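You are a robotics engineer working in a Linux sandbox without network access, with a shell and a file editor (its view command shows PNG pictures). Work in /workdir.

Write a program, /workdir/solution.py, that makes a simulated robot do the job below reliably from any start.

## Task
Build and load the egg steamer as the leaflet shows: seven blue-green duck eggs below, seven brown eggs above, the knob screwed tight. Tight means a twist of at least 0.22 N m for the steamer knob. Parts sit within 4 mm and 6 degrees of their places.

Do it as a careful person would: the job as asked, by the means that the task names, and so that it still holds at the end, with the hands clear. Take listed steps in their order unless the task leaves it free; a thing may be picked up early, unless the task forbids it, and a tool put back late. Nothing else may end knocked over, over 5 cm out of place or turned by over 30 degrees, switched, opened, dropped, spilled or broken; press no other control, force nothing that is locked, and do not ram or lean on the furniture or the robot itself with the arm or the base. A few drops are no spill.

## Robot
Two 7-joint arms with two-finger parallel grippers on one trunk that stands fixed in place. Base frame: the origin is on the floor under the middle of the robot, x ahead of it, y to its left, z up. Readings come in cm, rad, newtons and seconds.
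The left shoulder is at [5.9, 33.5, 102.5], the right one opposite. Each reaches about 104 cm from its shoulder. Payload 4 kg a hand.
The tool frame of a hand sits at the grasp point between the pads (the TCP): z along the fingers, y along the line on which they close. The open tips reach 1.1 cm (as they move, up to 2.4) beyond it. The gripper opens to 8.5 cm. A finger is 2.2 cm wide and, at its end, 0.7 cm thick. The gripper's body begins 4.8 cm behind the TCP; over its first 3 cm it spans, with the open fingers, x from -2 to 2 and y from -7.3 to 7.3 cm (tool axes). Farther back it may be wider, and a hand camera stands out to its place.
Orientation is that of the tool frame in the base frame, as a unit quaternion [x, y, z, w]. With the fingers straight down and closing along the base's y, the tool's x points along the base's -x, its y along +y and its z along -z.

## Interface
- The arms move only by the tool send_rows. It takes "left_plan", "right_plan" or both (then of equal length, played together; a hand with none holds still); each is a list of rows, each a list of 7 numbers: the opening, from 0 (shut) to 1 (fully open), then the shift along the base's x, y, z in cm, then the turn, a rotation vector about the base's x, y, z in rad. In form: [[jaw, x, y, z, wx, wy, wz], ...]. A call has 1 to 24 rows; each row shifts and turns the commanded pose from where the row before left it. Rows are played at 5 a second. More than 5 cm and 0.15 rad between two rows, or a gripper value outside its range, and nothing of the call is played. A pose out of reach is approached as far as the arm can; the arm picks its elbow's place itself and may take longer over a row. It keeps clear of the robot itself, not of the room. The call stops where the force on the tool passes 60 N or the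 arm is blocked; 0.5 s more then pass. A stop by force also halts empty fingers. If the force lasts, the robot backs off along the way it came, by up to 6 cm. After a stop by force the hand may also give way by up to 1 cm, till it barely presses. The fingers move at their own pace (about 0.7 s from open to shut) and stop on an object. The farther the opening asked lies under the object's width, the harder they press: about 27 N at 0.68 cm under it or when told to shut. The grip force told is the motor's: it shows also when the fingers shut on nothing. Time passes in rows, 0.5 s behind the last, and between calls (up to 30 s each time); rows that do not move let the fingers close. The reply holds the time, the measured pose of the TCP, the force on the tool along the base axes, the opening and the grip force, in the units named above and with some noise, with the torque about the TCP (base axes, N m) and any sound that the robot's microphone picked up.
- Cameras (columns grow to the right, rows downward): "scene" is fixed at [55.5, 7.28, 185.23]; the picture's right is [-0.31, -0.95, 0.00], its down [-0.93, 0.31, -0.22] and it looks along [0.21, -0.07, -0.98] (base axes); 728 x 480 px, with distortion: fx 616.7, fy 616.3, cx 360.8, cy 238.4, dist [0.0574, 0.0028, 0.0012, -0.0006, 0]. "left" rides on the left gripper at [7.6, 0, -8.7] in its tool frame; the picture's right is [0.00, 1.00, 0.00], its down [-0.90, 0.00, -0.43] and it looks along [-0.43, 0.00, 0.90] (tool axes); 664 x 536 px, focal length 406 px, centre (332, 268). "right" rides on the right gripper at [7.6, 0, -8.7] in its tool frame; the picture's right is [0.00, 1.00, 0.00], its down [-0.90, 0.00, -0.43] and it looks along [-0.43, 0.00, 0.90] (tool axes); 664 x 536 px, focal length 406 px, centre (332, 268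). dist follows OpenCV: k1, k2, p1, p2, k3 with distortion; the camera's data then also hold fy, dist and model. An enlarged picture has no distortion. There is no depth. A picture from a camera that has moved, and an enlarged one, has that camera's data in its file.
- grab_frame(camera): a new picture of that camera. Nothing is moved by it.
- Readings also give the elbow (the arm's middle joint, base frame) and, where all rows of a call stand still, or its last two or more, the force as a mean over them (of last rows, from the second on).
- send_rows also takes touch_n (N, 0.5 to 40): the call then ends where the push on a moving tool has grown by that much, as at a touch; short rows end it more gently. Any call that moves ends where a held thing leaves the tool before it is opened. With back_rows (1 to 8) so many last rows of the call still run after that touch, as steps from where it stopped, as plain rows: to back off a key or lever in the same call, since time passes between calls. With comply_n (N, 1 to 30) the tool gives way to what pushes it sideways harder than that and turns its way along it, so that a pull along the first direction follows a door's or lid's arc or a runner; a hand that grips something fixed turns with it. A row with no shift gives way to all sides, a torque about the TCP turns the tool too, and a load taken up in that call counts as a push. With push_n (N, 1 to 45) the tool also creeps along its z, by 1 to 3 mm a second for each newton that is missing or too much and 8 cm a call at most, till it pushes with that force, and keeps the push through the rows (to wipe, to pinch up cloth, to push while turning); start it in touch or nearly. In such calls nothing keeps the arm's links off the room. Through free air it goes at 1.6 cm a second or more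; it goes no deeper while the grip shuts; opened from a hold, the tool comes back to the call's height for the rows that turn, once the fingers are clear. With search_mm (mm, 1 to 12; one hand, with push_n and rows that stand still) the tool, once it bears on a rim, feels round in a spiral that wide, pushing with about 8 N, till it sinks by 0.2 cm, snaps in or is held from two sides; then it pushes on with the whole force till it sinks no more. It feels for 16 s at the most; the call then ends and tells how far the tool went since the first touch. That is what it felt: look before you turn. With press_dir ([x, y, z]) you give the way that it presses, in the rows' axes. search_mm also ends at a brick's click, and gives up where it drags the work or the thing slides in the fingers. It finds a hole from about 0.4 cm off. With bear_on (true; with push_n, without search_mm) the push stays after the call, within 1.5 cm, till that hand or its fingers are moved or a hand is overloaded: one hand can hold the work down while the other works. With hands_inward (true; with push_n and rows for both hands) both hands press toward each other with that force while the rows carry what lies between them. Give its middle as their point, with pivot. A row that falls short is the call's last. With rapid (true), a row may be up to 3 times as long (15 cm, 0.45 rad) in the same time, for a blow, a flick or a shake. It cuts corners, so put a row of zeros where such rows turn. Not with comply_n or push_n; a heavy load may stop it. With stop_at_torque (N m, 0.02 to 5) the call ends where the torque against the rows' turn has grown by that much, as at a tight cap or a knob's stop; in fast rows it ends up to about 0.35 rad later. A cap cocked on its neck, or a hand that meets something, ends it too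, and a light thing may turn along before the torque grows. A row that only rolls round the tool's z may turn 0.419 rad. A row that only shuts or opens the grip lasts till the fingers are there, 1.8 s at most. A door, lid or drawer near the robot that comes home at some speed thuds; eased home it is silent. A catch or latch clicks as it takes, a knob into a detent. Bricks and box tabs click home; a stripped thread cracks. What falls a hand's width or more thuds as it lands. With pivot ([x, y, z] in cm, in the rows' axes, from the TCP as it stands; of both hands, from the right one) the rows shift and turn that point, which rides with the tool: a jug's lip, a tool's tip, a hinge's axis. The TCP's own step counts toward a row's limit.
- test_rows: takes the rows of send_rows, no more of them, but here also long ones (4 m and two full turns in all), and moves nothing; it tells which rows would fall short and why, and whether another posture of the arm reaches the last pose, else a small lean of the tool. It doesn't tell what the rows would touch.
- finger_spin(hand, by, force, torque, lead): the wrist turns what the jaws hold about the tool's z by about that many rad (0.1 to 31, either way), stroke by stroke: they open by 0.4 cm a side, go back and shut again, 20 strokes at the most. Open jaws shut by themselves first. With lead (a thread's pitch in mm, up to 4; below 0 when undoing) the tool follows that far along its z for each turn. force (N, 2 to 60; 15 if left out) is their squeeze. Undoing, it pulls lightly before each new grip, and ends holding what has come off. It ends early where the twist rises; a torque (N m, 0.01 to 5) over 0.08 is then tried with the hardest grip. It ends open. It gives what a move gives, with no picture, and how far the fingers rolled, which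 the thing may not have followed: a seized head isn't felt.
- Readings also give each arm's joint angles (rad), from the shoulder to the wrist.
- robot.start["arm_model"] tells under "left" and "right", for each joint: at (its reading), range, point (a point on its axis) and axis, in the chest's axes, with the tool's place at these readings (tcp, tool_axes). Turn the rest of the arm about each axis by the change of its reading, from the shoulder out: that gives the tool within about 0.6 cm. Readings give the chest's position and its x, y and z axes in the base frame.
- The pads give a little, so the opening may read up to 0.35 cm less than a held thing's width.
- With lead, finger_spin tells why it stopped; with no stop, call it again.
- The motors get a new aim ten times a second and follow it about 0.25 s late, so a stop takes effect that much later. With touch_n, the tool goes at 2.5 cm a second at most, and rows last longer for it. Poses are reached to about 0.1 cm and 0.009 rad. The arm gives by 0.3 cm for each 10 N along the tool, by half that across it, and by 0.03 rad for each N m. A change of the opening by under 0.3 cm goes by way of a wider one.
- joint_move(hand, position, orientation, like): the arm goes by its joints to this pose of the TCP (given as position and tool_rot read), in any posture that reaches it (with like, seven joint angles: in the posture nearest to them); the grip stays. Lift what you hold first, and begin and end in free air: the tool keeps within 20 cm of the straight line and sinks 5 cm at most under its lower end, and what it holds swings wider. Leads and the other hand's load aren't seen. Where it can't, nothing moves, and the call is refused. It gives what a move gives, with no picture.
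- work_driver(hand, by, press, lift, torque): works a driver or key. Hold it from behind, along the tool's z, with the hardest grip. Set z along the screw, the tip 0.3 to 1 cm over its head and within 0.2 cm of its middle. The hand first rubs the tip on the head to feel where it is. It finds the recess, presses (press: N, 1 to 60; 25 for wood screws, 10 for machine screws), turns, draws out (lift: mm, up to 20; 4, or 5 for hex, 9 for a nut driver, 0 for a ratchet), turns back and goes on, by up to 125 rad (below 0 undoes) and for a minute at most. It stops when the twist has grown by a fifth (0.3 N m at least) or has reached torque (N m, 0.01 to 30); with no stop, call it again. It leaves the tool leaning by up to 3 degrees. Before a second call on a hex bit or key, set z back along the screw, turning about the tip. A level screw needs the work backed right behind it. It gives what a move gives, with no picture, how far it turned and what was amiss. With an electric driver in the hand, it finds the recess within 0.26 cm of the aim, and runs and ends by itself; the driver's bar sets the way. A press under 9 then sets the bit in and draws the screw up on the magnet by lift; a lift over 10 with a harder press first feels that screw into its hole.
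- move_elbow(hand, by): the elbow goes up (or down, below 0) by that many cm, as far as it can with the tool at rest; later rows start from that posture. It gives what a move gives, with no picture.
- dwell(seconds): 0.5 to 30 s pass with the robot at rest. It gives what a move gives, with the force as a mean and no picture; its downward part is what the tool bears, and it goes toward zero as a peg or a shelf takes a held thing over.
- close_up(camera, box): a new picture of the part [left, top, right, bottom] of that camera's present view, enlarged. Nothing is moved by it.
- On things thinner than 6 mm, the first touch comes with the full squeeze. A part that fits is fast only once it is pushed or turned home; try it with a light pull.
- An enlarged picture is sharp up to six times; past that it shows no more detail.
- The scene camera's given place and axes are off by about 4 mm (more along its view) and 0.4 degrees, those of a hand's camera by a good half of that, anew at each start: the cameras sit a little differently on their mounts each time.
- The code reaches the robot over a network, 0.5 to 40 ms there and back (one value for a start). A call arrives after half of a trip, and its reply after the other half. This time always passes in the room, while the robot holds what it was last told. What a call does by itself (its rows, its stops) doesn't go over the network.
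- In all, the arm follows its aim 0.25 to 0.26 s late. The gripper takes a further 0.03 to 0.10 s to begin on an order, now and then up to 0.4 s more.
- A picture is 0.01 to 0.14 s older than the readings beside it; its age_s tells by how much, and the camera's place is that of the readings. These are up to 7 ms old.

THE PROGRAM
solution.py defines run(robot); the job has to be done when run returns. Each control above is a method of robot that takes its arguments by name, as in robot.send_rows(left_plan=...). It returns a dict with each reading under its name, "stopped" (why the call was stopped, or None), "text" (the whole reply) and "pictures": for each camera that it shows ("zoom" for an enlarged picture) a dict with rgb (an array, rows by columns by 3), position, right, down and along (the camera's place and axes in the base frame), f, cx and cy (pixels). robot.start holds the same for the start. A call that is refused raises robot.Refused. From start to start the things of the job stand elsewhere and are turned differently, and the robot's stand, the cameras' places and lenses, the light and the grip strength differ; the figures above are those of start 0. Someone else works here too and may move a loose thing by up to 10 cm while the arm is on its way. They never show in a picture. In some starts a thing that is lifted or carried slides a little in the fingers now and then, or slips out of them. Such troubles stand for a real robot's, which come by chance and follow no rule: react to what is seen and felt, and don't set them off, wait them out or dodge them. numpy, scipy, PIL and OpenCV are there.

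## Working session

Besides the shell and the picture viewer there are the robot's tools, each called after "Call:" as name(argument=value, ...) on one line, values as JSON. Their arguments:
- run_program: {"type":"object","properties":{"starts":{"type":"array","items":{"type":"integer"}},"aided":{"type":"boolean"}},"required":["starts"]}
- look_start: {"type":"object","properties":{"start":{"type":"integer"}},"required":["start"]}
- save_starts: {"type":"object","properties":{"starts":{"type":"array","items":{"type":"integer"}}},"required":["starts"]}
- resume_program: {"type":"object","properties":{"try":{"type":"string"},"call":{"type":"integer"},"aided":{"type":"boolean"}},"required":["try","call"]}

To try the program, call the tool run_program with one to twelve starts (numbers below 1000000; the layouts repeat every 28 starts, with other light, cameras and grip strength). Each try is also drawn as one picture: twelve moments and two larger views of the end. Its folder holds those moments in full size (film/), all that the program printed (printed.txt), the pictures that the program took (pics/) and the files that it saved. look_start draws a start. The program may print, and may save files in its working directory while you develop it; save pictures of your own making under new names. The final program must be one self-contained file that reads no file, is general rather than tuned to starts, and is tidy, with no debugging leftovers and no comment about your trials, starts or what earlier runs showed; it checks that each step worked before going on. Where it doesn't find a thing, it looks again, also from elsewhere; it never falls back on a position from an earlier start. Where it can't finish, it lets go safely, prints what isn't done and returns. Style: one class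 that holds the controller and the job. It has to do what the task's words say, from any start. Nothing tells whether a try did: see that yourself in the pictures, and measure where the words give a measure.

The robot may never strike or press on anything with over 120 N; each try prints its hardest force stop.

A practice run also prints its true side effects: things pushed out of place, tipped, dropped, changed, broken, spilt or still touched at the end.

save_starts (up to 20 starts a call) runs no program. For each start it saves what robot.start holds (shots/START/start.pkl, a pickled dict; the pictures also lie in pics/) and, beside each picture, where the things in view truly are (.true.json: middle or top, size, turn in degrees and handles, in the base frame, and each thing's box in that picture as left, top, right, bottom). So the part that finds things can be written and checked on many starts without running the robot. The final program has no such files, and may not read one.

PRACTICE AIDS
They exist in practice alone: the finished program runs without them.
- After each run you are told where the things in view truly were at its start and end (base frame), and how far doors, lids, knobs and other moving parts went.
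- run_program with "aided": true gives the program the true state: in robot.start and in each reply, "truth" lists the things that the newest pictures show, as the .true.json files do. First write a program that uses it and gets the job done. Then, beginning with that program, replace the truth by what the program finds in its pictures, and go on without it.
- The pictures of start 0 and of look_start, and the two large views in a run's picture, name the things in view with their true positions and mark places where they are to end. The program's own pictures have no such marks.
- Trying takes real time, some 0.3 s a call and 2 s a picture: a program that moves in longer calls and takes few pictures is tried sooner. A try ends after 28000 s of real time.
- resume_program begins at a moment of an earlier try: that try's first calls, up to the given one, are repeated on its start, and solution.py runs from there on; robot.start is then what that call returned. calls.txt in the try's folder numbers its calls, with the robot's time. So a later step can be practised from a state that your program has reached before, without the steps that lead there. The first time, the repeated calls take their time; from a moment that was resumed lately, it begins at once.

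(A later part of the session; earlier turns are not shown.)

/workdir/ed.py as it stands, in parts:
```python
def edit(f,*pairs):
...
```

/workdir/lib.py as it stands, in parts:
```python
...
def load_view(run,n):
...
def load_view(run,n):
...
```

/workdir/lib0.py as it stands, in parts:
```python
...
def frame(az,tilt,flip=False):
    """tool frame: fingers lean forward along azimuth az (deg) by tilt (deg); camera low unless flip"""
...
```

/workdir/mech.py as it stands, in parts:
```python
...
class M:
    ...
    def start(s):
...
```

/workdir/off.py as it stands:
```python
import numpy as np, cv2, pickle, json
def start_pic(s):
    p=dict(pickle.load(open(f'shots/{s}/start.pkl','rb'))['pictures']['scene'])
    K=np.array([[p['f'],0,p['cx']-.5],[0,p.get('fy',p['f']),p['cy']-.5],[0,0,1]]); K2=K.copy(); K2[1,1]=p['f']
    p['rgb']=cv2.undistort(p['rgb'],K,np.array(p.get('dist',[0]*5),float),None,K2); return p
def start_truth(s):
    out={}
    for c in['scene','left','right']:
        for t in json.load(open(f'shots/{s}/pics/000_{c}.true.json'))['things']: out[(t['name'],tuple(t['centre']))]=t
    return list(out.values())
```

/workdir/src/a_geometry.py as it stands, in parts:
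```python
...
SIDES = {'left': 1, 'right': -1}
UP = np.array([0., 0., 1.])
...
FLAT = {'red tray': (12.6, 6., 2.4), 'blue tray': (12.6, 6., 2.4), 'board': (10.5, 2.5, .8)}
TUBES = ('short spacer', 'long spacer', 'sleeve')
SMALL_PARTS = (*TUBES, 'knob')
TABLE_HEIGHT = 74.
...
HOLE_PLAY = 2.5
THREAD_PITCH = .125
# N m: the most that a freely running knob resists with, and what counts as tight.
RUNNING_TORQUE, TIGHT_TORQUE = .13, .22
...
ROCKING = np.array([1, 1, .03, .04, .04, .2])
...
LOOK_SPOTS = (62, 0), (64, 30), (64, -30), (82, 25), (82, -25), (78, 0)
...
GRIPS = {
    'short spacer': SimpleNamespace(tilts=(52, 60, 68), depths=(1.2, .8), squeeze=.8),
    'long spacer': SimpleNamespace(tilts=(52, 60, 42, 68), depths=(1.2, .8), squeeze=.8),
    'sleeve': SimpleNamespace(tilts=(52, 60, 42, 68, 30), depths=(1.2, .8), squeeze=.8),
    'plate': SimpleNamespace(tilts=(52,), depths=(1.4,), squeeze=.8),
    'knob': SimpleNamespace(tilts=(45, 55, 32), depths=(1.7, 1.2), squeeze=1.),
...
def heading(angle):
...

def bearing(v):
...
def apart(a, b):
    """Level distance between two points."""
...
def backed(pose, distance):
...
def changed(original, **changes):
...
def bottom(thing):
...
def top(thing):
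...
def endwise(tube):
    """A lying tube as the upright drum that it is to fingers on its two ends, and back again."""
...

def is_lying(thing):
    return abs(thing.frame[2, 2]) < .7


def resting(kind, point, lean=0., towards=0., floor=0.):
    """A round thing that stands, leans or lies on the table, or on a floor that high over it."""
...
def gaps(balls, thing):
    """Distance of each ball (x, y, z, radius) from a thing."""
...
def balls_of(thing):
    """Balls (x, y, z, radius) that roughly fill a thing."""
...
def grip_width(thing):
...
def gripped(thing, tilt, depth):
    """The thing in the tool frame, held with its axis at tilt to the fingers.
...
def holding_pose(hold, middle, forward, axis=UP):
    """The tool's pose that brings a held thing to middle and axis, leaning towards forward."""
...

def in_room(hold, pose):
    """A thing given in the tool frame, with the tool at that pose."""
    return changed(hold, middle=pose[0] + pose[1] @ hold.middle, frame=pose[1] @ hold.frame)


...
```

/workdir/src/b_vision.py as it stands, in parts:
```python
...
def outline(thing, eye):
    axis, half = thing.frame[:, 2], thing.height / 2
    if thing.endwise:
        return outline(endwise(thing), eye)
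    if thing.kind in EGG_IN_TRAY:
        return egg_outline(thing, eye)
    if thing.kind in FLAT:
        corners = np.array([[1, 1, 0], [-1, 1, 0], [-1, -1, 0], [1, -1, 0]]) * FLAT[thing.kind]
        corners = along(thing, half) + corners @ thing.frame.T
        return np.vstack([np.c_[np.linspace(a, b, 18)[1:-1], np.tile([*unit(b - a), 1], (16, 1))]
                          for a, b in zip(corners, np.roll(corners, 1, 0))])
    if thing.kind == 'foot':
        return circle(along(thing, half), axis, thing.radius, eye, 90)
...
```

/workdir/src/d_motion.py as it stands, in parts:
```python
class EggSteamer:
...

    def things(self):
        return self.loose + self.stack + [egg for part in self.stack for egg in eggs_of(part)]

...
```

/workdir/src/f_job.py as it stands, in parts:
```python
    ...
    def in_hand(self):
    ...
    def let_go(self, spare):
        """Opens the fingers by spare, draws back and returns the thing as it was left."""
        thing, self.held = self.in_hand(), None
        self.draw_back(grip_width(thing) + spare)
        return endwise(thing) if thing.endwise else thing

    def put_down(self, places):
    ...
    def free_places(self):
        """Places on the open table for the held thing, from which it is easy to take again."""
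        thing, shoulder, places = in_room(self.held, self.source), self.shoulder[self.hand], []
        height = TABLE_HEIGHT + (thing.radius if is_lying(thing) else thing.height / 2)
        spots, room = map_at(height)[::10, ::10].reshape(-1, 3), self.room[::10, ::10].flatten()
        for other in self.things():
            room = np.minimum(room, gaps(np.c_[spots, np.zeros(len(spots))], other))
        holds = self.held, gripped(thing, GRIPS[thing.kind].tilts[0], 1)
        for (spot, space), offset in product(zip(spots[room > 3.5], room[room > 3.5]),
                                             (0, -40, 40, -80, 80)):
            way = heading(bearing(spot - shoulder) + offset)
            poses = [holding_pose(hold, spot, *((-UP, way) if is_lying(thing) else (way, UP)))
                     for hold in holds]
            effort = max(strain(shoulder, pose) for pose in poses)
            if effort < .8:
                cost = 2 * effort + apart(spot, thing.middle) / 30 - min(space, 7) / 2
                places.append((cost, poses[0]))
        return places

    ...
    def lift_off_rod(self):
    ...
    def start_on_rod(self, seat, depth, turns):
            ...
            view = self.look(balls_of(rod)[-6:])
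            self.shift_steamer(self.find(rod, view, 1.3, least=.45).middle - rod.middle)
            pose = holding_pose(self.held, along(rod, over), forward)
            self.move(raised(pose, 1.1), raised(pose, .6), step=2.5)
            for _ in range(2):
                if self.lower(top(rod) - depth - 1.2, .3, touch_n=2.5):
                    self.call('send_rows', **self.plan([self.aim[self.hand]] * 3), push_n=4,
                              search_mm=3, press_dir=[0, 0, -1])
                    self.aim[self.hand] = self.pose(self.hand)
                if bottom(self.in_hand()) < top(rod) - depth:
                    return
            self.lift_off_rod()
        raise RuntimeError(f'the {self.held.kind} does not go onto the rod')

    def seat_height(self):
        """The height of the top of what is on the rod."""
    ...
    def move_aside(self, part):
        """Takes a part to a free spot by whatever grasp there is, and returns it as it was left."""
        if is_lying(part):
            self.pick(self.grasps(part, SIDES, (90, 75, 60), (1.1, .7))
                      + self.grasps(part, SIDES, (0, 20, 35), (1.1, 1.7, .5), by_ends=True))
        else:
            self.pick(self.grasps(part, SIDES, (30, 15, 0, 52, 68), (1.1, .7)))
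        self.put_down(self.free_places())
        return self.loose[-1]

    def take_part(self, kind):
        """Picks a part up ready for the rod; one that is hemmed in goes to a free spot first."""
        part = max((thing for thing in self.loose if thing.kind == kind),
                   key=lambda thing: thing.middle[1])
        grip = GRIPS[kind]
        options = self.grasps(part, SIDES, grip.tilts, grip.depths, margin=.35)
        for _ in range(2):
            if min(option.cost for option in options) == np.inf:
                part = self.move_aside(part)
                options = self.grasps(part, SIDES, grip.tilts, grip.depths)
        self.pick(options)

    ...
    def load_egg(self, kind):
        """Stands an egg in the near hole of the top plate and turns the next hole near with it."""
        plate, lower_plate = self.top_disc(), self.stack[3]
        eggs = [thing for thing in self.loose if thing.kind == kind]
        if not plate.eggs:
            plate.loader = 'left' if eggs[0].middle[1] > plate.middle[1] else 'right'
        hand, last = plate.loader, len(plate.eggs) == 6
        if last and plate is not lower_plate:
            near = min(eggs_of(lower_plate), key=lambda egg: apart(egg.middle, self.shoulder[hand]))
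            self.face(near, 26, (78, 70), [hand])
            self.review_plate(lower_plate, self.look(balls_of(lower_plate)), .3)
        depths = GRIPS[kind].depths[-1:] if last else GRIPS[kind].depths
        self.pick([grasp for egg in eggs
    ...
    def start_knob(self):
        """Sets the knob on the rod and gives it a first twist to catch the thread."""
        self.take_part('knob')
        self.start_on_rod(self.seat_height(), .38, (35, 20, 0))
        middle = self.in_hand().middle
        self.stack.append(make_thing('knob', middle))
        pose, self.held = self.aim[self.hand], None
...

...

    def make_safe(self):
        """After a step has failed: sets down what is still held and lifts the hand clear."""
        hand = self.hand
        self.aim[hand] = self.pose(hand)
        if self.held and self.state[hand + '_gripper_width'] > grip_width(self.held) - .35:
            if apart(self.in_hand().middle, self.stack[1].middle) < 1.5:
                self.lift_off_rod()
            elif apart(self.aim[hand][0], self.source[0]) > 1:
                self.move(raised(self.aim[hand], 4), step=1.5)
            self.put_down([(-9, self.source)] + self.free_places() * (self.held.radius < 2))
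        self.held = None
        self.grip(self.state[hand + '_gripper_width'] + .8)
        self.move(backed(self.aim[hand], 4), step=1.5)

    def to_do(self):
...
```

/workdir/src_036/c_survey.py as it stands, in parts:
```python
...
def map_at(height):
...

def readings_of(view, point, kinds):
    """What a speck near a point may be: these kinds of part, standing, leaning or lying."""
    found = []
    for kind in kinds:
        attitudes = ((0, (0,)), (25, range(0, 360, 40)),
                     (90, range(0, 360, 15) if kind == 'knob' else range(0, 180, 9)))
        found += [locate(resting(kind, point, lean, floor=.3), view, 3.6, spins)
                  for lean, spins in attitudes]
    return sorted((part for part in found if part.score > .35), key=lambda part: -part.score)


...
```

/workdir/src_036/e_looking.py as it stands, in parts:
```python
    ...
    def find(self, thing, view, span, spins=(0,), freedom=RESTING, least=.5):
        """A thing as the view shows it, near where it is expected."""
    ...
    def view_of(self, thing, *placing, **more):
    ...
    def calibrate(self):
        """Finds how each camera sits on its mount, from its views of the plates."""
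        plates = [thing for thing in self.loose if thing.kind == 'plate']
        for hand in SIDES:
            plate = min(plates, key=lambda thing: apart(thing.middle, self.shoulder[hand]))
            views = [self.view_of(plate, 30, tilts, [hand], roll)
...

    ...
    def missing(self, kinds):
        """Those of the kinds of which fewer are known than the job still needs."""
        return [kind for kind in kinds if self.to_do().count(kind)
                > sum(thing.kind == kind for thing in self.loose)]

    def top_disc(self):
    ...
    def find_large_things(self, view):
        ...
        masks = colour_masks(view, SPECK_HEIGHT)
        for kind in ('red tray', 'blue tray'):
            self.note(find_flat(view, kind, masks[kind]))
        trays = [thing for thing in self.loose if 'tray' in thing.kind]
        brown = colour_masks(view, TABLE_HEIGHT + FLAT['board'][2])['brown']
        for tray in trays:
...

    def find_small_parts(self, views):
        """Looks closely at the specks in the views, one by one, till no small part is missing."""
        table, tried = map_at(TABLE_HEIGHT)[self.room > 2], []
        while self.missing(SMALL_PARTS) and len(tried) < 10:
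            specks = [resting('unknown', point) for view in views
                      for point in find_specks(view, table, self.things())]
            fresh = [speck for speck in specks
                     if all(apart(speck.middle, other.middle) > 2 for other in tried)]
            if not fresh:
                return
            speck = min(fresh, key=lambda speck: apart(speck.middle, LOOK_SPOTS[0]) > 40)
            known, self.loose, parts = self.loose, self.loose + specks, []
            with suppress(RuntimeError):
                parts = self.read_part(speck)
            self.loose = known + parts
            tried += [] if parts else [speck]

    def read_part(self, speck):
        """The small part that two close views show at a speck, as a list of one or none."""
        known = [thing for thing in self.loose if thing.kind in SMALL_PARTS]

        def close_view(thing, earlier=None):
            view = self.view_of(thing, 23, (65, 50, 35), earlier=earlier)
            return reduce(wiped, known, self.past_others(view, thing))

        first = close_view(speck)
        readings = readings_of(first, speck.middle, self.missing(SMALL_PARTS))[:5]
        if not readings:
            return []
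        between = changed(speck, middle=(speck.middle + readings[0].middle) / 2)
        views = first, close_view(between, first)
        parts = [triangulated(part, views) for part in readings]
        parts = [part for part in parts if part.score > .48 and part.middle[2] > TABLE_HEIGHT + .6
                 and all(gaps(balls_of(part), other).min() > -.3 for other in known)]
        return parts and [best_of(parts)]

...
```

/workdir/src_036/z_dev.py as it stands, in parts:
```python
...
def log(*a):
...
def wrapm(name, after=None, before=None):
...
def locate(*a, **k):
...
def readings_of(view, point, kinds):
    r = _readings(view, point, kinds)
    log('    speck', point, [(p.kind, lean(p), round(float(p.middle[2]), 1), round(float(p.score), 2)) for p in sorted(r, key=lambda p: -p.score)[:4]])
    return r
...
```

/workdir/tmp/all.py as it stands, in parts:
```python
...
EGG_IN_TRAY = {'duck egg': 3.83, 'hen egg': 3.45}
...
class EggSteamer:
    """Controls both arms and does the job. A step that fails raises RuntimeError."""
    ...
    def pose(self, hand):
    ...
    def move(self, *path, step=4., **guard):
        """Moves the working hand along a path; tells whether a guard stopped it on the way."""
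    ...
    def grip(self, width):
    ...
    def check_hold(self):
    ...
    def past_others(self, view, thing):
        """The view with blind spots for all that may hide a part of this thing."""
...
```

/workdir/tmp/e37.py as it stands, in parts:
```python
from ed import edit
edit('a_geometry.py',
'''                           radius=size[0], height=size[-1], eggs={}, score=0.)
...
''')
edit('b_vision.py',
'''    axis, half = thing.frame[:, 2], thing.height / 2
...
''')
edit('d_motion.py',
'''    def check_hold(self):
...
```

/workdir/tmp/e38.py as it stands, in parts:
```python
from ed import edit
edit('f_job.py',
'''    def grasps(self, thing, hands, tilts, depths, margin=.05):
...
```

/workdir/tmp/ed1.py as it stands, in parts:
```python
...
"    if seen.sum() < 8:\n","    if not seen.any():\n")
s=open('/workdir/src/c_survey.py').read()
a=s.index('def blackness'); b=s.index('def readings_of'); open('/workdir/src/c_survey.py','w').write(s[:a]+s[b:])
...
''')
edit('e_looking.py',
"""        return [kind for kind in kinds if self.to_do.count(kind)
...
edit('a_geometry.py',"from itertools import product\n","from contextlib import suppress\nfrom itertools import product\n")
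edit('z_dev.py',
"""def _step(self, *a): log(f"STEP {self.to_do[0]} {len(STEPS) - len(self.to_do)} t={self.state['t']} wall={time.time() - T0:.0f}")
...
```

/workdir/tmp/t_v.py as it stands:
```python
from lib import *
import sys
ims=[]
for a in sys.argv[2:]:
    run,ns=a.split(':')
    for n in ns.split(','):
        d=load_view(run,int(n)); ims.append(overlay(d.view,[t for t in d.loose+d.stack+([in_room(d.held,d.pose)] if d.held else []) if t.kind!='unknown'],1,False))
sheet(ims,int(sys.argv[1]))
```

```bash
cd /workdir; cat > tmp/e39.py <<'E'
from ed import edit
edit('c_survey.py',
'''def readings_of(view, point, kinds):
    """What a speck near a point may be: these kinds of part, standing, leaning or lying."""
    found = []
''','''def readings_of(view, place, kinds):
    """What may be at a speck or on a disc: these kinds of part, standing, leaning or lying."""
    floor, span, found = bottom(place) + .3 - TABLE_HEIGHT, min(place.radius + 1.6, 9), []
''',
'''        found += [locate(resting(kind, point, lean, floor=.3), view, 3.6, spins)
''','''        found += [locate(resting(kind, place.middle, lean, floor=floor), view, span, spins)
''')
edit('e_looking.py',
'''        """Looks closely at the specks in the views, one by one, till no small part is missing."""
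        table, tried = map_at(TABLE_HEIGHT)[self.room > 2], []
''','''        """Looks closely at the views' specks and into the steamer till no small part is missing."""
        table, tried = map_at(TABLE_HEIGHT)[self.room > 2], []
''',
'''            fresh = [speck for speck in specks
                     if all(apart(speck.middle, other.middle) > 2 for other in tried)]
            if not fresh:
                return
            speck = min(fresh, key=lambda speck: apart(speck.middle, LOOK_SPOTS[0]) > 40)
            known, self.loose, parts = self.loose, self.loose + specks, []
            with suppress(RuntimeError):
                parts = self.read_part(speck)
            self.loose = known + parts
            tried += [] if parts else [speck]

    def read_part(self, speck):
        """The small part that two close views show at a speck, as a list of one or none."""
''','''            fresh = [place for place in specks + (self.stack and [self.top_disc()])
                     if all(apart(place.middle, other.middle) > 2 for other in tried)]
            if not fresh:
                return
            place = min(fresh, key=lambda place: apart(place.middle, LOOK_SPOTS[0]) > 40)
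            known, self.loose, parts = self.loose, self.loose + specks, []
            with suppress(RuntimeError):
                parts = self.read_part(place)
            self.loose = known + parts
            tried += [] if parts else [place]

    def read_part(self, place):
        """The small part that two close views show at a place, as a list of one or none."""
''',
'''            view = self.view_of(thing, 23, (65, 50, 35), earlier=earlier)
''','''            view = self.view_of(thing, 21 + thing.radius, (65, 50, 35), earlier=earlier)
''',
'''        first = close_view(speck)
        readings = readings_of(first, speck.middle, self.missing(SMALL_PARTS))[:5]
        if not readings:
            return []
        between = changed(speck, middle=(speck.middle + readings[0].middle) / 2)
''','''        first = close_view(place)
        readings = readings_of(first, place, self.missing(SMALL_PARTS))[:5]
        if not readings:
            return []
        between = changed(place, middle=(place.middle + readings[0].middle) / 2)
''',
'''other).min() > -.3 for other in known)]
''','''other).min() > -.3 for other in known + self.stack)]
''')
edit('f_job.py',
'''                    self.aim[self.hand] = self.pose(self.hand)
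                if bottom''','''                    self.aim[self.hand] = self.pose(self.hand)
                    self.check_hold()
                if bottom''',
'''    def make_safe(self):
        """After a step has failed: sets down what is still held and lifts the hand clear."""
        hand = self.hand
        self.aim[hand] = self.pose(hand)
        if self.held and self.state[hand + '_gripper_width'] > grip_width(self.held) - .35:
            if apart(self.in_hand().middle, self.stack[1].middle) < 1.5:
                self.lift_off_rod()
''','''    def look_on_rod(self, kind):
        """Counts a part that was lost at the rod as built in, if it shows on its seat."""
        rod = self.stack[1]
        seat = top(rod) - KNOB_LEAD_IN if kind == 'knob' else self.seat_height()
        part = resting(kind, rod.middle, floor=seat - TABLE_HEIGHT)
        view = self.view_of(part, 21 + part.radius, (55, 45, 65))
        self.stack.append(self.find(part, view, .5, range(-24, 25, 3), ROCKING, .55))

    def make_safe(self):
        """After a step has failed: sets down what is still held and lifts the hand clear."""
        hand = self.hand
        self.aim[hand] = self.pose(hand)
        at_rod = self.held and apart(self.in_hand().middle, self.stack[1].middle) < 1.5
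        if self.held and self.state[hand + '_gripper_width'] > grip_width(self.held) - .35:
            if at_rod:
                self.lift_off_rod()
''',
'''        self.held = None
        self.grip(self.state[hand + '_gripper_width'] + .8)
        self.move(backed(self.aim[hand], 4), step=1.5)
''','''        lost, self.held = self.held, None
        self.grip(self.state[hand + '_gripper_width'] + .8)
        self.move(backed(self.aim[hand], 4), step=1.5)
        if lost and at_rod:
            self.look_on_rod(lost.kind)
''',
'''self.seat_height(), .38, (35, 20, 0))''','''self.seat_height(), KNOB_LEAD_IN, (35, 20, 0))''')
edit('a_geometry.py','''THREAD_PITCH = .125
''','''# The knob goes this far onto the rod before its thread takes.
KNOB_LEAD_IN = .38
THREAD_PITCH = .125
''')
edit('z_dev.py',"log('    speck', point, [","log('    speck', point.kind, point.middle, [")
E
./py tmp/e39.py; cat > tmp/x_drops.py <<'E'


# ---- development: made-up slips near and on the rod
_done = set()
def _release(self, why):
    log('FAULT', why, self.held.kind, self.in_hand().middle)
    w = grip_width(self.held); self.grip(w + .7); self.grip(w - .8); self.check_hold()
def _near(self, r, view):
    k = len(self.to_do())
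    if self.held.kind in NEAR and ('n', k) not in _done:
        _done.add(('n', k))
        rng = np.random.default_rng(int(abs(self.robot.start['left_position'][0] * 1e4)) + k)
        d = (self.stack[1].middle - self.in_hand().middle) * [1, 1, 0]
        self.move((self.aim[self.hand][0] + d * rng.uniform(0, .6) + np.r_[0, rng.uniform(-3, 3), 0], self.aim[self.hand][1]))
        _release(self, 'near')
wrapm('review_hold', _near)
def _on(self, r, *a):
    k = len(self.to_do())
    if self.held.kind in ON and ('o', k) not in _done:
        _done.add(('o', k)); _release(self, 'on')
wrapm('start_on_rod', _on)
NEAR, ON = ('short spacer',), ('short spacer', 'plate')
STOP_AT_STEP = 3
E
./mk tmp/x_drops.py
```

```text
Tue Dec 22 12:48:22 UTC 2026
```

Call:
run_program(starts=[224,225,226,227,231], aided=true)

```text
start 224: the program ran to its end; ended at 957 s after 481 calls; force stops 0; side effects: none; picture: runs/037_start224/film.png
truly, at the start (base frame, cm): steamer foot middle [85.1, 2.9, 83.1], turned -99.0 degrees; short spacer middle [64.8, 8.6, 75.9], turned -87.0 degrees; duck egg middle [63.1, 38.2, 77.8], turned 7.0 degrees; duck egg middle [62.9, 32.0, 77.8], turned -11.0 degrees; duck egg middle [62.7, 25.8, 77.8], turned 7.0 degrees; duck egg middle [62.5, 19.6, 77.8], turned 22.0 degrees; duck egg middle [68.6, 34.9, 77.9], turned 5.0 degrees; duck egg middle [68.4, 28.7, 77.8], turned 178.0 degrees; duck egg middle [68.2, 22.5, 77.9], turned -8.0 degrees; egg plate middle [87.5, 29.3, 75.0], turned 8.0 degrees; long spacer middle [70.0, -10.2, 76.7], turned 82.0 degrees; hen egg middle [63.0, -20.5, 77.4], turned 86.0 degrees; hen egg middle [62.5, -26.7, 77.5], turned -47.0 degrees; hen egg middle [62.1, -32.9, 77.5], turned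 39.0 degrees; hen egg middle [61.7, -39.1, 77.4], turned -151.0 degrees; hen egg middle [68.3, -24.0, 77.5], turned 16.0 degrees
truly, at the end (base frame, cm): steamer foot middle [85.1, 2.9, 83.1], turned -99.0 degrees; short spacer middle [85.2, 2.9, 75.9], turned 33.0 degrees; duck egg middle [78.7, 0.5, 78.4], turned 9.0 degrees; duck egg middle [62.7, 32.1, 77.8], turned -168.0 degrees; duck egg middle [62.6, 25.8, 77.8], turned 163.0 degrees; duck egg middle [62.5, 19.7, 77.8], turned -169.0 degrees; duck egg middle [68.3, 35.0, 77.9], turned -17.0 degrees; duck egg middle [68.2, 28.8, 77.8], turned 170.0 degrees; duck egg middle [68.0, 22.7, 77.9], turned 8.0 degrees; egg plate middle [85.1, 2.9, 78.0], turned 33.0 degrees; long spacer middle [70.0, -10.2, 76.7], turned 82.0 degrees; hen egg middle [63.0, -20.5, 77.4], turned 86.0 degrees; hen egg middle [62.5, -26.7, 77.5], turned -47.0 degrees; hen egg middle [62.1, -32.9, 77.5], turned 39.0 degrees; hen egg middle [61.7, -39.1, 77.4], turned -151.0 degrees; hen egg middle [68.3, -24.0, 77.5], turned 16.0 degrees
Setback: the short spacer is not properly in the fingers.
Setback: no pose for this step can be reached.
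Setback: the short spacer is not properly in the fingers.
Setback: the plate is not properly in the fingers.
stopped for development

start 225: the program ran to its end; ended at 933 s after 509 calls; force stops 0; side effects: none; picture: runs/037_start225/film.png
truly, at the start (base frame, cm): steamer foot middle [75.8, 3.0, 83.1], turned -89.0 degrees; short spacer middle [71.8, 19.9, 75.1], turned 1.0 degrees; duck egg middle [58.1, 38.6, 77.8], turned 9.0 degrees; duck egg middle [58.1, 32.4, 77.8], turned -9.0 degrees; duck egg middle [58.2, 26.2, 77.8], turned 9.0 degrees; duck egg middle [58.3, 20.0, 77.8], turned 24.0 degrees; duck egg middle [63.7, 35.6, 77.9], turned 7.0 degrees; duck egg middle [63.8, 29.4, 77.8], turned -180.0 degrees; duck egg middle [63.8, 23.2, 77.9], turned -6.0 degrees; egg plate middle [81.1, 41.5, 75.0], turned 110.0 degrees; long spacer middle [54.7, 8.2, 76.7], turned 16.0 degrees; hen egg middle [55.8, -12.5, 77.4], turned 90.0 degrees; hen egg middle [55.8, -18.7, 77.5], turned -43.0 degrees; hen egg middle [55.9, -24.9, 77.5], turned 43.0 degrees; hen egg middle [55.9, -31.1, 77.4], turned -146.0 degrees; hen egg middle [61.4, -15.5, 77.5], turned 20.0 degrees
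truly, at the end (base frame, cm): steamer foot middle [75.8, 3.0, 83.1], turned -89.0 degrees; short spacer middle [75.8, 3.0, 75.9], turned -149.0 degrees; duck egg middle [69.2, 1.1, 78.4], turned 6.0 degrees; duck egg middle [58.1, 32.3, 77.8], turned 87.0 degrees; duck egg middle [58.2, 26.1, 77.8], turned 83.0 degrees; duck egg middle [58.2, 19.9, 77.9], turned -145.0 degrees; duck egg middle [63.7, 35.5, 77.9], turned 42.0 degrees; duck egg middle [63.7, 29.3, 77.8], turned 179.0 degrees; duck egg middle [63.8, 23.1, 77.9], turned -27.0 degrees; egg plate middle [75.8, 3.0, 78.0], turned 132.0 degrees; long spacer middle [54.7, 8.2, 76.7], turned 16.0 degrees; hen egg middle [55.8, -12.5, 77.4], turned 90.0 degrees; hen egg middle [55.8, -18.7, 77.5], turned -43.0 degrees; hen egg middle [55.9, -24.9, 77.5], turned 43.0 degrees; hen egg middle [55.9, -31.1, 77.4], turned -146.0 degrees; hen egg middle [61.4, -15.5, 77.5], turned 20.0 degrees
Setback: the short spacer is not properly in the fingers.
Setback: no pose for this step can be reached.
Setback: the short spacer is not properly in the fingers.
Setback: the plate is not properly in the fingers.
stopped for development

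start 226: the program ran to its end; ended at 732 s after 383 calls; force stops 0; side effects: none; picture: runs/037_start226/film.png
truly, at the start (base frame, cm): steamer foot middle [82.8, 5.4, 83.1], turned -84.0 degrees; short spacer middle [57.5, 29.0, 75.1], turned -120.0 degrees; duck egg middle [63.1, 40.8, 77.8], turned 9.0 degrees; duck egg middle [63.1, 34.6, 77.8], turned -9.0 degrees; duck egg middle [63.1, 28.4, 77.8], turned 9.0 degrees; duck egg middle [63.1, 22.2, 77.8], turned 24.0 degrees; duck egg middle [68.7, 37.7, 77.9], turned 6.0 degrees; duck egg middle [68.7, 31.5, 77.8], turned 180.0 degrees; duck egg middle [68.7, 25.3, 77.9], turned -6.0 degrees; egg plate middle [84.7, 32.2, 75.0], turned -98.0 degrees; long spacer middle [68.0, 13.5, 76.7], turned -178.0 degrees; hen egg middle [64.5, -14.4, 77.4], turned 101.0 degrees; hen egg middle [65.8, -20.5, 77.5], turned -31.0 degrees; hen egg middle [67.0, -26.6, 77.5], turned 55.0 degrees; hen egg middle [68.3, -32.6, 77.4], turned -135.0 degrees; hen egg middle [70.6, -16.3, 77.5], turned 31.0 degrees
truly, at the end (base frame, cm): steamer foot middle [82.8, 5.4, 83.1], turned -84.0 degrees; short spacer middle [82.7, 5.4, 75.9], turned -104.0 degrees; duck egg middle [76.5, 2.7, 78.5], turned 38.0 degrees; duck egg middle [63.1, 34.6, 77.8], turned -6.0 degrees; duck egg middle [63.1, 28.4, 77.8], turned 56.0 degrees; duck egg middle [63.1, 22.2, 77.8], turned 99.0 degrees; duck egg middle [68.7, 37.7, 77.9], turned 29.0 degrees; duck egg middle [68.7, 31.5, 77.8], turned 178.0 degrees; duck egg middle [68.7, 25.3, 77.9], turned -14.0 degrees; egg plate middle [82.8, 5.3, 78.0], turned -16.0 degrees; long spacer middle [68.0, 13.5, 76.7], turned -178.0 degrees; hen egg middle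 [64.5, -14.4, 77.4], turned 101.0 degrees; hen egg middle [65.8, -20.5, 77.5], turned -31.0 degrees; hen egg middle [67.0, -26.6, 77.5], turned 55.0 degrees; hen egg middle [68.3, -32.6, 77.4], turned -135.0 degrees; hen egg middle [70.6, -16.3, 77.5], turned 31.0 degrees
Setback: the short spacer is not properly in the fingers.
Setback: the short spacer is not properly in the fingers.
Setback: the plate is not properly in the fingers.
stopped for development

start 227: the program ran to its end; ended at 1897 s after 1033 calls; force stops 0; side effects: none; picture: runs/037_start227/film.png
truly, at the start (base frame, cm): steamer foot middle [82.6, 1.5, 83.1], turned -180.0 degrees; short spacer middle [55.0, -11.0, 75.1], turned 19.0 degrees; duck egg middle [58.5, 37.1, 77.8], turned 17.0 degrees; duck egg middle [59.4, 30.9, 77.8], turned -1.0 degrees; duck egg middle [60.3, 24.8, 77.8], turned 17.0 degrees; duck egg middle [61.1, 18.7, 77.8], turned 32.0 degrees; duck egg middle [64.5, 34.8, 77.9], turned 15.0 degrees; duck egg middle [65.4, 28.7, 77.8], turned -172.0 degrees; duck egg middle [66.2, 22.5, 77.9], turned 2.0 degrees; egg plate middle [82.9, 29.7, 75.0], turned -175.0 degrees; long spacer middle [59.0, -5.0, 77.5], turned 178.0 degrees; hen egg middle [56.1, -17.4, 77.4], turned 90.0 degrees; hen egg middle [56.2, -23.6, 77.5], turned -42.0 degrees; hen egg middle [56.3, -29.8, 77.5], turned 44.0 degrees; hen egg middle [56.4, -36.0, 77.4], turned -146.0 degrees; hen egg middle [61.8, -20.4, 77.5], turned 20.0 degrees
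truly, at the end (base frame, cm): steamer foot middle [82.6, 1.5, 83.1], turned -180.0 degrees; short spacer middle [84.4, 26.4, 75.2], turned -143.0 degrees; duck egg middle [58.5, 37.1, 77.8], turned 17.0 degrees; duck egg middle [59.4, 30.9, 77.8], turned -1.0 degrees; duck egg middle [60.3, 24.8, 77.8], turned 17.0 degrees; duck egg middle [61.1, 18.7, 77.8], turned 32.0 degrees; duck egg middle [64.5, 34.8, 77.9], turned 15.0 degrees; duck egg middle [65.4, 28.7, 77.8], turned -172.0 degrees; duck egg middle [66.2, 22.5, 77.9], turned 2.0 degrees; egg plate middle [82.9, 29.7, 75.0], turned -175.0 degrees; long spacer middle [59.0, -5.0, 77.5], turned 178.0 degrees; hen egg middle [56.1, -17.4, 77.4], turned 90.0 degrees; hen egg middle [56.2, -23.6, 77.5], turned -42.0 degrees; hen egg middle [56.3, -29.8, 77.5], turned 44.0 degrees; hen egg middle [56.4, -36.0, 77.4], turned -146.0 degrees; hen egg middle [61.8, -20.4, 77.5], turned 20.0 degrees
Setback: the short spacer is not properly in the fingers.
Setback: not found: short spacer.
Setback: not found: short spacer.
Setback: not found: short spacer.
Not done: short spacer, plate, duck egg, duck egg, duck egg, duck egg, duck egg, duck egg, duck egg, long spacer, plate, hen egg, hen egg, hen egg, hen egg, hen egg, hen egg, hen egg, sleeve, knob, tightening

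start 231: the program ran to its end; ended at 1042 s after 543 calls; force stops 0; side effects: none; picture: runs/037_start231/film.png
truly, at the start (base frame, cm): steamer foot middle [75.0, -3.9, 83.1], turned -88.0 degrees; short spacer middle [60.6, 7.2, 75.1], turned 148.0 degrees; duck egg middle [57.4, 32.1, 77.8], turned 7.0 degrees; duck egg middle [57.2, 25.9, 77.8], turned -11.0 degrees; duck egg middle [57.0, 19.7, 77.8], turned 7.0 degrees; duck egg middle [56.8, 13.5, 77.8], turned 22.0 degrees; duck egg middle [62.9, 28.8, 77.9], turned 4.0 degrees; duck egg middle [62.7, 22.6, 77.8], turned 178.0 degrees; duck egg middle [62.5, 16.4, 77.9], turned -8.0 degrees; egg plate middle [82.5, 24.9, 75.0], turned 23.0 degrees; long spacer middle [59.8, 2.4, 77.5], turned -24.0 degrees; hen egg middle [64.0, -25.5, 77.4], turned 90.0 degrees; hen egg middle [64.0, -31.7, 77.5], turned -43.0 degrees; hen egg middle [64.0, -37.9, 77.5], turned 43.0 degrees; hen egg middle [64.0, -44.1, 77.4], turned -147.0 degrees; hen egg middle [69.6, -28.6, 77.5], turned 20.0 degrees
truly, at the end (base frame, cm): steamer foot middle [75.0, -3.9, 83.1], turned -88.0 degrees; short spacer middle [75.0, -3.9, 75.9], turned -132.0 degrees; duck egg middle [68.3, -5.4, 78.5], turned 23.0 degrees; duck egg middle [57.2, 25.9, 77.8], turned -9.0 degrees; duck egg middle [57.0, 19.7, 77.8], turned 35.0 degrees; duck egg middle [56.8, 13.5, 77.8], turned 77.0 degrees; duck egg middle [62.9, 28.8, 77.9], turned 16.0 degrees; duck egg middle [62.7, 22.6, 77.8], turned 175.0 degrees; duck egg middle [62.5, 16.4, 77.9], turned 3.0 degrees; egg plate middle [75.0, -3.9, 78.0], turned 26.0 degrees; long spacer middle [59.8, 2.4, 77.5], turned -24.0 degrees; hen egg middle [64.0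, -25.5, 77.4], turned 90.0 degrees; hen egg middle [64.0, -31.7, 77.5], turned -43.0 degrees; hen egg middle [64.0, -37.9, 77.5], turned 43.0 degrees; hen egg middle [64.0, -44.1, 77.4], turned -147.0 degrees; hen egg middle [69.6, -28.6, 77.5], turned 20.0 degrees
Setback: the short spacer is not properly in the fingers.
Setback: no pose for this step can be reached.
Setback: the short spacer is not properly in the fingers.
Setback: the plate is not properly in the fingers.
stopped for development
```

```bash
cd /workdir; for s in 224 225 226 227 231; do echo == $s; grep "FAULT\|TROUBLE\|speck foot\|read .*short\|grasp short\|find short\|find plate\|NO WAY" runs/037_start$s/log.txt | sed 's/array(//; s/  */ /g' | cut -c1-170 | head -$([ $s = 227 ] && echo 5 || echo 19); done
```

```text
== 224
 NO WAY right [ 38. -43. 98.] [ 0. -0. -0.]
 read [65.25 8.5 77.15] [('short spacer', [64.85, 8.67, 75.76]), 0.8, 0.81)]
 grasp short spacer right cost -0.88 jaw 3.5 hold [0.02 0. 2.05] tilt 30 of 195
 find short spacer score 0.98 at [64.82 8.65 75.76] d [-0.03 -0.02 -0. ] turn [ 0. -0. 4.5]
 grasp short spacer right cost -1.67 jaw 3.5 hold [-0.34 0. 1.98] tilt 52 of 45
 find short spacer score 0.88 at [ 79.53 -14.94 74.97] d [0.02 0.05 0. ] turn [ 0. -0. -3.97]
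FAULT near short spacer [79.08 -1.72 94.5 ]
TROUBLE RuntimeError: the short spacer is not properly in the fingers last fit short spacer [78.96 0.11 94.48] 0.82 ['do_job', 'do_step', 'thread', 'start_on_rod', '_near
 read [71. 15.75 77.15] [('short spacer', [71.12, 15.6 , 74.94]), 90.0, 0.66)]
 grasp short spacer left cost -1.37 jaw 3.8 hold [-0.52 0. 1.85] tilt 20 of 18
 find short spacer score 0.81 at [71.19 15.73 74.94] d [ 0.07 0.13 -0. ] turn [-0. 0. 1.66]
 grasp short spacer left cost -2.69 jaw 3.8 hold [-0.52 0. 1.85] tilt 20 of 12
 find short spacer score 0.77 at [77.16 47.57 75.06] d [ 0.12 0.1 -0. ] turn [-0. -0. -0.71]
TROUBLE RuntimeError: no pose for this step can be reached last fit short spacer [77.16 47.57 75.06] 0.77 ['do_job', 'do_step', 'thread', 'take_part', 'pick', 'go_to_best
 speck foot [85.29 2.99 74.7 ] [('short spacer', 90.0, 75.2, 0.45)]
 read [76.25 47.5 77.15] [('short spacer', [76.92, 47.62, 74.79]), 89.7, 0.66)]
 grasp short spacer left cost -1.91 jaw 3.8 hold [-0.52 0. 1.85] tilt 20 of 12
 find short spacer score 0.81 at [76.94 47.69 74.79] d [ 0.03 0.07 -0. ] turn [-0. -0. 1.29]
 grasp short spacer left cost -0.18 jaw 3.5 hold [-0.3 0. 2.1] tilt 68 of 4
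== 225
 NO WAY right [ 38. -43. 98.] [ 0. -0. -0.]
 read [71.75 19.75 77.15] [('short spacer', [71.74, 19.88, 74.92]), 0.7, 0.78)]
 grasp short spacer right cost -0.25 jaw 3.5 hold [-0.34 0. 1.98] tilt 52 of 3
 find short spacer score 0.86 at [71.78 19.9 74.92] d [0.04 0.02 0. ] turn [-0. 0. 4.32]
FAULT near short spacer [71.43 -1.51 94.52]
TROUBLE RuntimeError: the short spacer is not properly in the fingers last fit short spacer [69.65 -0.13 94.62] 0.87 ['do_job', 'do_step', 'thread', 'start_on_rod', '_nea
 speck foot [75.67 2.98 74.7 ] [('short spacer', 90.0, 75.2, 0.74)]
 speck foot [75.67 2.98 74.7 ] [('short spacer', 90.0, 75.2, 0.48), ('short spacer', 25.0, 75.7, 0.37)]
 read [75.67 2.98 74.7 ] [('short spacer', [70.56, 0.44, 75.61]), 89.1, 0.68)]
 grasp short spacer right cost -0.93 jaw 3.8 hold [-0.62 0. 1.86] tilt 35 of 20
 find short spacer score 0.93 at [70.63 0.45 75.61] d [0.07 0. 0. ] turn [-0. -0. 0.64]
 grasp short spacer right cost -2.03 jaw 3.8 hold [-0.62 0. 1.86] tilt 35 of 12
 find short spacer score 0.69 at [ 84.48 -12.51 74.81] d [-0.08 -0.06 -0. ] turn [-0. -0. -0.66]
TROUBLE RuntimeError: no pose for this step can be reached last fit short spacer [ 84.48 -12.51 74.81] 0.69 ['do_job', 'do_step', 'thread', 'take_part', 'pick', 'go_to_be
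 read [ 83.75 -12.25 77.15] [('short spacer', [ 84.58, -12.58, 74.94]), 90.0, 0.62)]
 grasp short spacer right cost -2.10 jaw 3.8 hold [-0.62 0. 1.86] tilt 35 of 12
 find short spacer score 0.69 at [ 84.49 -12.57 74.94] d [-0.09 0.01 -0. ] turn [-0. -0. -0.46]
 grasp short spacer right cost -0.71 jaw 3.5 hold [-0.21 0. 2.23] tilt 60 of 16
 find short spacer score 0.65 at [ 74.71 -40.14 74.91] d [ 0.16 -0.12 -0. ] turn [ 0. -0. 1.23]
== 226
 NO WAY right [ 38. -43. 98.] [ 0. -0. -0.]
 NO WAY right [ 52.72 -25.72 84.42] [57.52 65. 0. ]
 read [57.5 29. 77.15] [('short spacer', [57.45, 29.02, 75.1 ]), 0.0, 0.83)]
 grasp short spacer right cost -1.81 jaw 3.5 hold [-0.34 0. 1.98] tilt 52 of 118
 find short spacer score 0.90 at [57.53 28.99 75.1 ] d [ 0.08 -0.03 0. ] turn [ 0. -0. -4.]
FAULT near short spacer [79.77 3.13 94.51]
TROUBLE RuntimeError: the short spacer is not properly in the fingers last fit short spacer [76.83 2.38 94.4 ] 0.75 ['do_job', 'do_step', 'thread', 'start_on_rod', '_near
 NO WAY right [ 52.72 -25.72 84.42] [57.52 65. -0. ]
 speck foot [82.83 5.42 74.7 ] [('short spacer', 0.0, 75.4, 0.71), ('short spacer', 25.0, 75.7, 0.43), ('short spacer', 90.0, 75.2, 0.36)]
 read [82.83 5.42 74.7 ] [('short spacer', [79.62, 3.24, 75.81]), 1.2, 0.69)]
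 grasp short spacer left cost -0.59 jaw 3.5 hold [0.02 0. 2.05] tilt 30 of 175
 find short spacer score 0.90 at [79.58 3.23 75.81] d [-0.04 -0.01 -0. ] turn [0. 0. 4.86]
 grasp short spacer left cost -1.98 jaw 3.5 hold [-0.34 0. 1.98] tilt 52 of 138
 find short spacer score 0.86 at [69.55 -2.47 75.06] d [ 0.02 0.04 -0. ] turn [ 0. 0. -0.05]
FAULT on short spacer [82.75 5.3 90.26]
TROUBLE RuntimeError: the short spacer is not properly in the fingers last fit rod [82.79 5.37 83.12] 0.78 ['do_job', 'do_step', 'thread', '_on', '_release', 'check_hold'
 find short spacer score 0.64 at [82.74 5.38 75.9 ] d [-0.04 0. 0. ] turn [ 0.39 -0.49 -20.99]
 NO WAY right [ 38. -43. 98.] [ 0. -0. -0.]
 NO WAY right [ 52.84 -25.1 84.42] [58.19 65. -0. ]
== 227
 read [ 54.75 -11. 77.15] [('short spacer', [ 54.92, -11. , 75.1 ]), 0.0, 0.86)]
 grasp short spacer left cost 1.18 jaw 2.8 hold [-0.34 0. 1.98] tilt 52 of 11
 find short spacer score 0.90 at [ 54.87 -10.96 75.1 ] d [-0.05 0.04 0. ] turn [ 0. -0. -0.]
FAULT near short spacer [78.86 4.34 94.43]
TROUBLE RuntimeError: the short spacer is not properly in the fingers last fit short spacer [76.11 4.27 94.55] 0.7 ['do_job', 'do_step', 'thread', 'start_on_rod', '_near'
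== 231
 read [60.5 7. 77.15] [('short spacer', [60.55, 7.24, 75. ]), 0.8, 0.83)]
 grasp short spacer right cost -0.66 jaw 3.5 hold [0.11 0. 1.83] tilt 15 of 61
 find short spacer score 0.90 at [60.59 7.28 75. ] d [0.04 0.04 0. ] turn [-0. 0. -4.62]
 grasp short spacer right cost -1.85 jaw 3.5 hold [-0.34 0. 1.98] tilt 52 of 78
 find short spacer score 0.88 at [ 79.44 -19.96 75.05] d [-0.1 0.02 0. ] turn [-0. -0. -4.04]
FAULT near short spacer [72.69 -4.97 94.56]
TROUBLE RuntimeError: the short spacer is not properly in the fingers last fit short spacer [68.8 -6.6 94.55] 0.71 ['do_job', 'do_step', 'thread', 'start_on_rod', '_near'
 speck foot [75.13 -3.84 74.7 ] [('short spacer', 90.0, 75.2, 0.7)]
 speck foot [75.13 -3.84 74.7 ] [('short spacer', 90.0, 75.2, 0.61)]
 read [75.13 -3.84 74.7 ] [('short spacer', [73.99, -6.63, 75.64]), 89.6, 0.64)]
 grasp short spacer right cost -0.17 jaw 3.8 hold [-0.13 0. 2.21] tilt 35 of 10
 find short spacer score 0.77 at [74.04 -6.59 75.64] d [ 0.04 0.04 -0. ] turn [-0. -0. -1.33]
 grasp short spacer right cost -2.46 jaw 3.8 hold [-0.52 0. 1.85] tilt 20 of 12
 find short spacer score 0.83 at [ 79.41 -19.97 74.94] d [-0.02 0.02 -0. ] turn [-0. -0. 1.68]
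TROUBLE RuntimeError: no pose for this step can be reached last fit short spacer [ 79.41 -19.97 74.94] 0.83 ['do_job', 'do_step', 'thread', 'take_part', 'pick', 'go_to_be
 read [ 78.75 -20. 77.15] [('short spacer', [ 79.45, -19.98, 74.81]), 89.6, 0.59)]
 grasp short spacer right cost -1.91 jaw 3.8 hold [-0.52 0. 1.85] tilt 20 of 12
 find short spacer score 0.79 at [ 79.47 -19.95 74.81] d [0.02 0.03 0. ] turn [-0. -0. 0.23]
 grasp short spacer right cost -2.20 jaw 3.8 hold [-0.52 0. 1.85] tilt 20 of 40
```

```bash
cd /workdir; cat > tmp/e40.py <<'E'
from ed import edit
edit('a_geometry.py',
'''def in_room(hold, pose):
''','''def level_pose(hold, middle, azimuth, lying):
    """The tool's pose, leaning towards azimuth, in which a held thing stands or lies at middle."""
    return holding_pose(hold, middle, *((-UP, heading(azimuth)) if lying else (heading(azimuth),)))


def in_room(hold, pose):
''',
'''def is_lying(thing):
''','''def true_shape(thing):
    return endwise(thing) if thing.endwise else thing


def is_lying(thing):
''')
edit('b_vision.py',
'''    axis, half = thing.frame[:, 2], thing.height / 2
    if thing.endwise:
        return outline(endwise(thing), eye)
''','''    thing = true_shape(thing)
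    axis, half = thing.frame[:, 2], thing.height / 2
''')
edit('f_job.py',
'''        return endwise(thing) if thing.endwise else thing
''','''        return true_shape(thing)
''',
'''        holds = self.held, gripped(thing, GRIPS[thing.kind].tilts[0], 1)
''','''        next_hold = gripped(true_shape(thing), GRIPS[thing.kind].tilts[0], 1)
''',
'''            way = heading(bearing(spot - shoulder) + offset)
            poses = [holding_pose(hold, spot, *((-UP, way) if is_lying(thing) else (way, UP)))
                     for hold in holds]
''','''            azimuth = bearing(spot - shoulder) + offset
            next_azimuth = azimuth - np.copysign(90, offset) * thing.endwise
            poses = (level_pose(self.held, spot, azimuth, is_lying(thing)),
                     level_pose(next_hold, spot, next_azimuth, is_lying(true_shape(thing))))
''',
'''(90, 75, 60), (1.1, .7))
''','''(90, 75, 60), (1.1, .7, .45))
''')
edit('e_looking.py',
'''        """Looks closely at the views' specks and into the steamer till no small part is missing."""
        table, tried = map_at(TABLE_HEIGHT)[self.room > 2], []
''','''        """Looks closely at the views' specks, then at the discs, till no small part is missing."""
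        table, tried = map_at(TABLE_HEIGHT)[self.room > 2], []
        discs = (self.stack and [self.top_disc()]) + self.all_loose('plate')
''',
'''specks + (self.stack and [self.top_disc()])
''','''specks + discs
''',
'''        parts = [part for part in parts if part.score > .48 and part.middle[2] > TABLE_HEIGHT + .6
                 and all(gaps(balls_of(part), other).min() > -.3 for other in known + self.stack)]
''','''        others = known + self.stack + self.all_loose('plate')
        parts = [part for part in parts if part.score > .48 and part.middle[2] > TABLE_HEIGHT + .6
                 and all(gaps(balls_of(part), other).min() > -.45 for other in others)]
''',
'''        known = [thing for thing in self.loose if thing.kind in SMALL_PARTS]
''','''        known = self.all_loose(*SMALL_PARTS)
''',
'''        plates = [thing for thing in self.loose if thing.kind == 'plate']
        for hand in SIDES:
''','''        plates = self.all_loose('plate')
        for hand in SIDES:
''',
'''        return [kind for kind in kinds if self.to_do().count(kind)
                > sum(thing.kind == kind for thing in self.loose)]
''','''        return [kind for kind in kinds if self.to_do().count(kind) > len(self.all_loose(kind))]
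''',
'''        trays = [thing for thing in self.loose if 'tray' in thing.kind]
''','''        trays = self.all_loose(*TRAYS)
''',
'''        for kind in ('red tray', 'blue tray'):
''','''        for kind in TRAYS:
''')
edit('a_geometry.py',"TUBES = (","TRAYS = ('red tray', 'blue tray')\nTUBES = (")
edit('d_motion.py','''    def things(self):
''','''    def all_loose(self, *kinds):
        return [thing for thing in self.loose if thing.kind in kinds]

    def things(self):
''')
edit('f_job.py','''        part = max((thing for thing in self.loose if thing.kind == kind),
                   key=lambda thing: thing.middle[1])
''','''        part = max(self.all_loose(kind), key=lambda thing: thing.middle[1])
''','''        eggs = [thing for thing in self.loose if thing.kind == kind]
''','''        eggs = self.all_loose(kind)
''')
E
./py tmp/e40.py; ./mk; awk 'length>100' src/[a-w]*; grep -h -A14 "^FAULT on" runs/037_*/log.txt | grep "find \|FAULT" | cut -c1-130; grep -c . /dev/null; grep -A14 "^FAULT on" runs/037_start22[46]/log.txt | grep view; grep -B1 "speck foot" runs/037_*/log.txt | grep view | awk '{printf "%s:%s ", substr($1,15,3), $3}'
```

```text
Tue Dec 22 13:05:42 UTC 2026
FAULT on short spacer [85.18  3.06 90.19]
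    find short spacer score 0.63 at [85.14  3.04 75.9 ] d [-0.02 -0.01  0.  ] turn [  0.38  -0.69 -21.  ]
FAULT on plate [85.11  3.04 90.07]
    find plate score 0.92 at [85.15  3.02 78.  ] d [-0.02 -0.02 -0.  ] turn [-0.04 -0.05  4.57]
FAULT on short spacer [75.77  3.02 90.19]
    find short spacer score 0.65 at [75.76  2.94 75.9 ] d [-0.03 -0.07  0.  ] turn [  0.28  -0.12 -21.  ]
FAULT on plate [75.63  3.08 83.62]
    find plate score 0.90 at [75.65  2.99 77.99] d [-0.06 -0.   -0.01] turn [ 0.01  0.02 -0.96]
FAULT on short spacer [82.75  5.3  90.26]
    find short spacer score 0.64 at [82.74  5.38 75.9 ] d [-0.04  0.    0.  ] turn [  0.39  -0.49 -20.99]
FAULT on plate [82.69  5.41 83.65]
    find plate score 0.90 at [82.82  5.34 78.  ] d [ 0.03 -0.06  0.  ] turn [ -0.02   0.01 -22.71]
FAULT on short spacer [75.03 -3.96 82.35]
    find short spacer score 0.66 at [75.03 -3.89 75.9 ] d [-0.04 -0.01  0.  ] turn [  0.47  -0.51 -24.01]
FAULT on plate [74.86 -3.88 85.26]
    find plate score 0.91 at [75.   -3.94 78.  ] d [ 0.01 -0.02 -0.  ] turn [-0.   -0.11  7.31]
0
runs/037_start224/log.txt-  view 50
runs/037_start224/log.txt-  view 51
runs/037_start224/log.txt-  view 62
runs/037_start224/log.txt-  view 63
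runs/037_start226/log.txt-  view 35
runs/037_start226/log.txt-  view 36
runs/037_start226/log.txt-  view 47
runs/037_start226/log.txt-  view 48
224:42 225:29 225:33 226:29 227:29 227:38 227:43 227:59 227:62 227:71 227:81 227:91 227:100 227:104 227:108 227:111 227:120 227:129 227:140 227:149 227:157 227:161 227:164 227:173 227:182 231:33 231:36 
```

```bash
cd /workdir; cat > tmp/t_seat.py <<'E'
from lib import *
def test(run,n,kinds):
    d=load_view(run,n); job=EggSteamer.__new__(EggSteamer); job.stack,job.loose,job.held,job.tight=d.stack,[],None,False
    out=[]
    for kind in kinds or job.to_do()[:1]:
        if kind in EGG_IN_TRAY or kind=='tightening': return
        rod=job.stack[1]; seat=top(rod)-KNOB_LEAD_IN if kind=='knob' else job.seat_height()+(2.2 if kinds and kind=='plate' else 0)
        part=resting(kind,rod.middle,floor=seat-TABLE_HEIGHT)
        out.append(f"{kind} {locate(part,job.past_others(d.view,part),.5,range(-24,25,3),ROCKING).score:.2f}")
    return out
print([test('037_start227',n,('short spacer','plate')) for n in (29,38,43)],[test('037_start225',29,('short spacer','plate'))],test('037_start226',29,('short spacer','plate')))
for run in ('036_start205','036_start208'):
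    print([(n,r) for n in range(20,len(glob.glob(f'runs/{run}/v*.pkl'))) for r in [test(run,n,None)] if r and not r[0].endswith(' 0.00')])
E
./py tmp/t_seat.py; ./py tmp/t_v.py 3 037_start226:29,36,48 037_start227:26,27 037_start231:33
```

```text
[['short spacer 0.14', 'plate 0.12'], ['short spacer 0.14', 'plate 0.07'], ['short spacer 0.16', 'plate 0.09']] [['short spacer 0.16', 'plate 0.08']] ['short spacer 0.15', 'plate 0.08']
[(20, ['short spacer 0.35']), (23, ['plate 0.15']), (24, ['plate 0.06']), (47, ['long spacer 0.12']), (48, ['long spacer 0.06']), (50, ['plate 0.06']), (51, ['plate 0.09']), (75, ['sleeve 0.25']), (76, ['sleeve 0.22']), (79, ['knob 0.27'])]
[(20, ['short spacer 0.33']), (23, ['plate 0.11']), (24, ['plate 0.19']), (47, ['long spacer 0.15']), (48, ['long spacer 0.06']), (50, ['plate 0.07']), (51, ['plate 0.11']), (75, ['sleeve 0.21']), (76, ['sleeve 0.24']), (79, ['knob -0.01'])]
```

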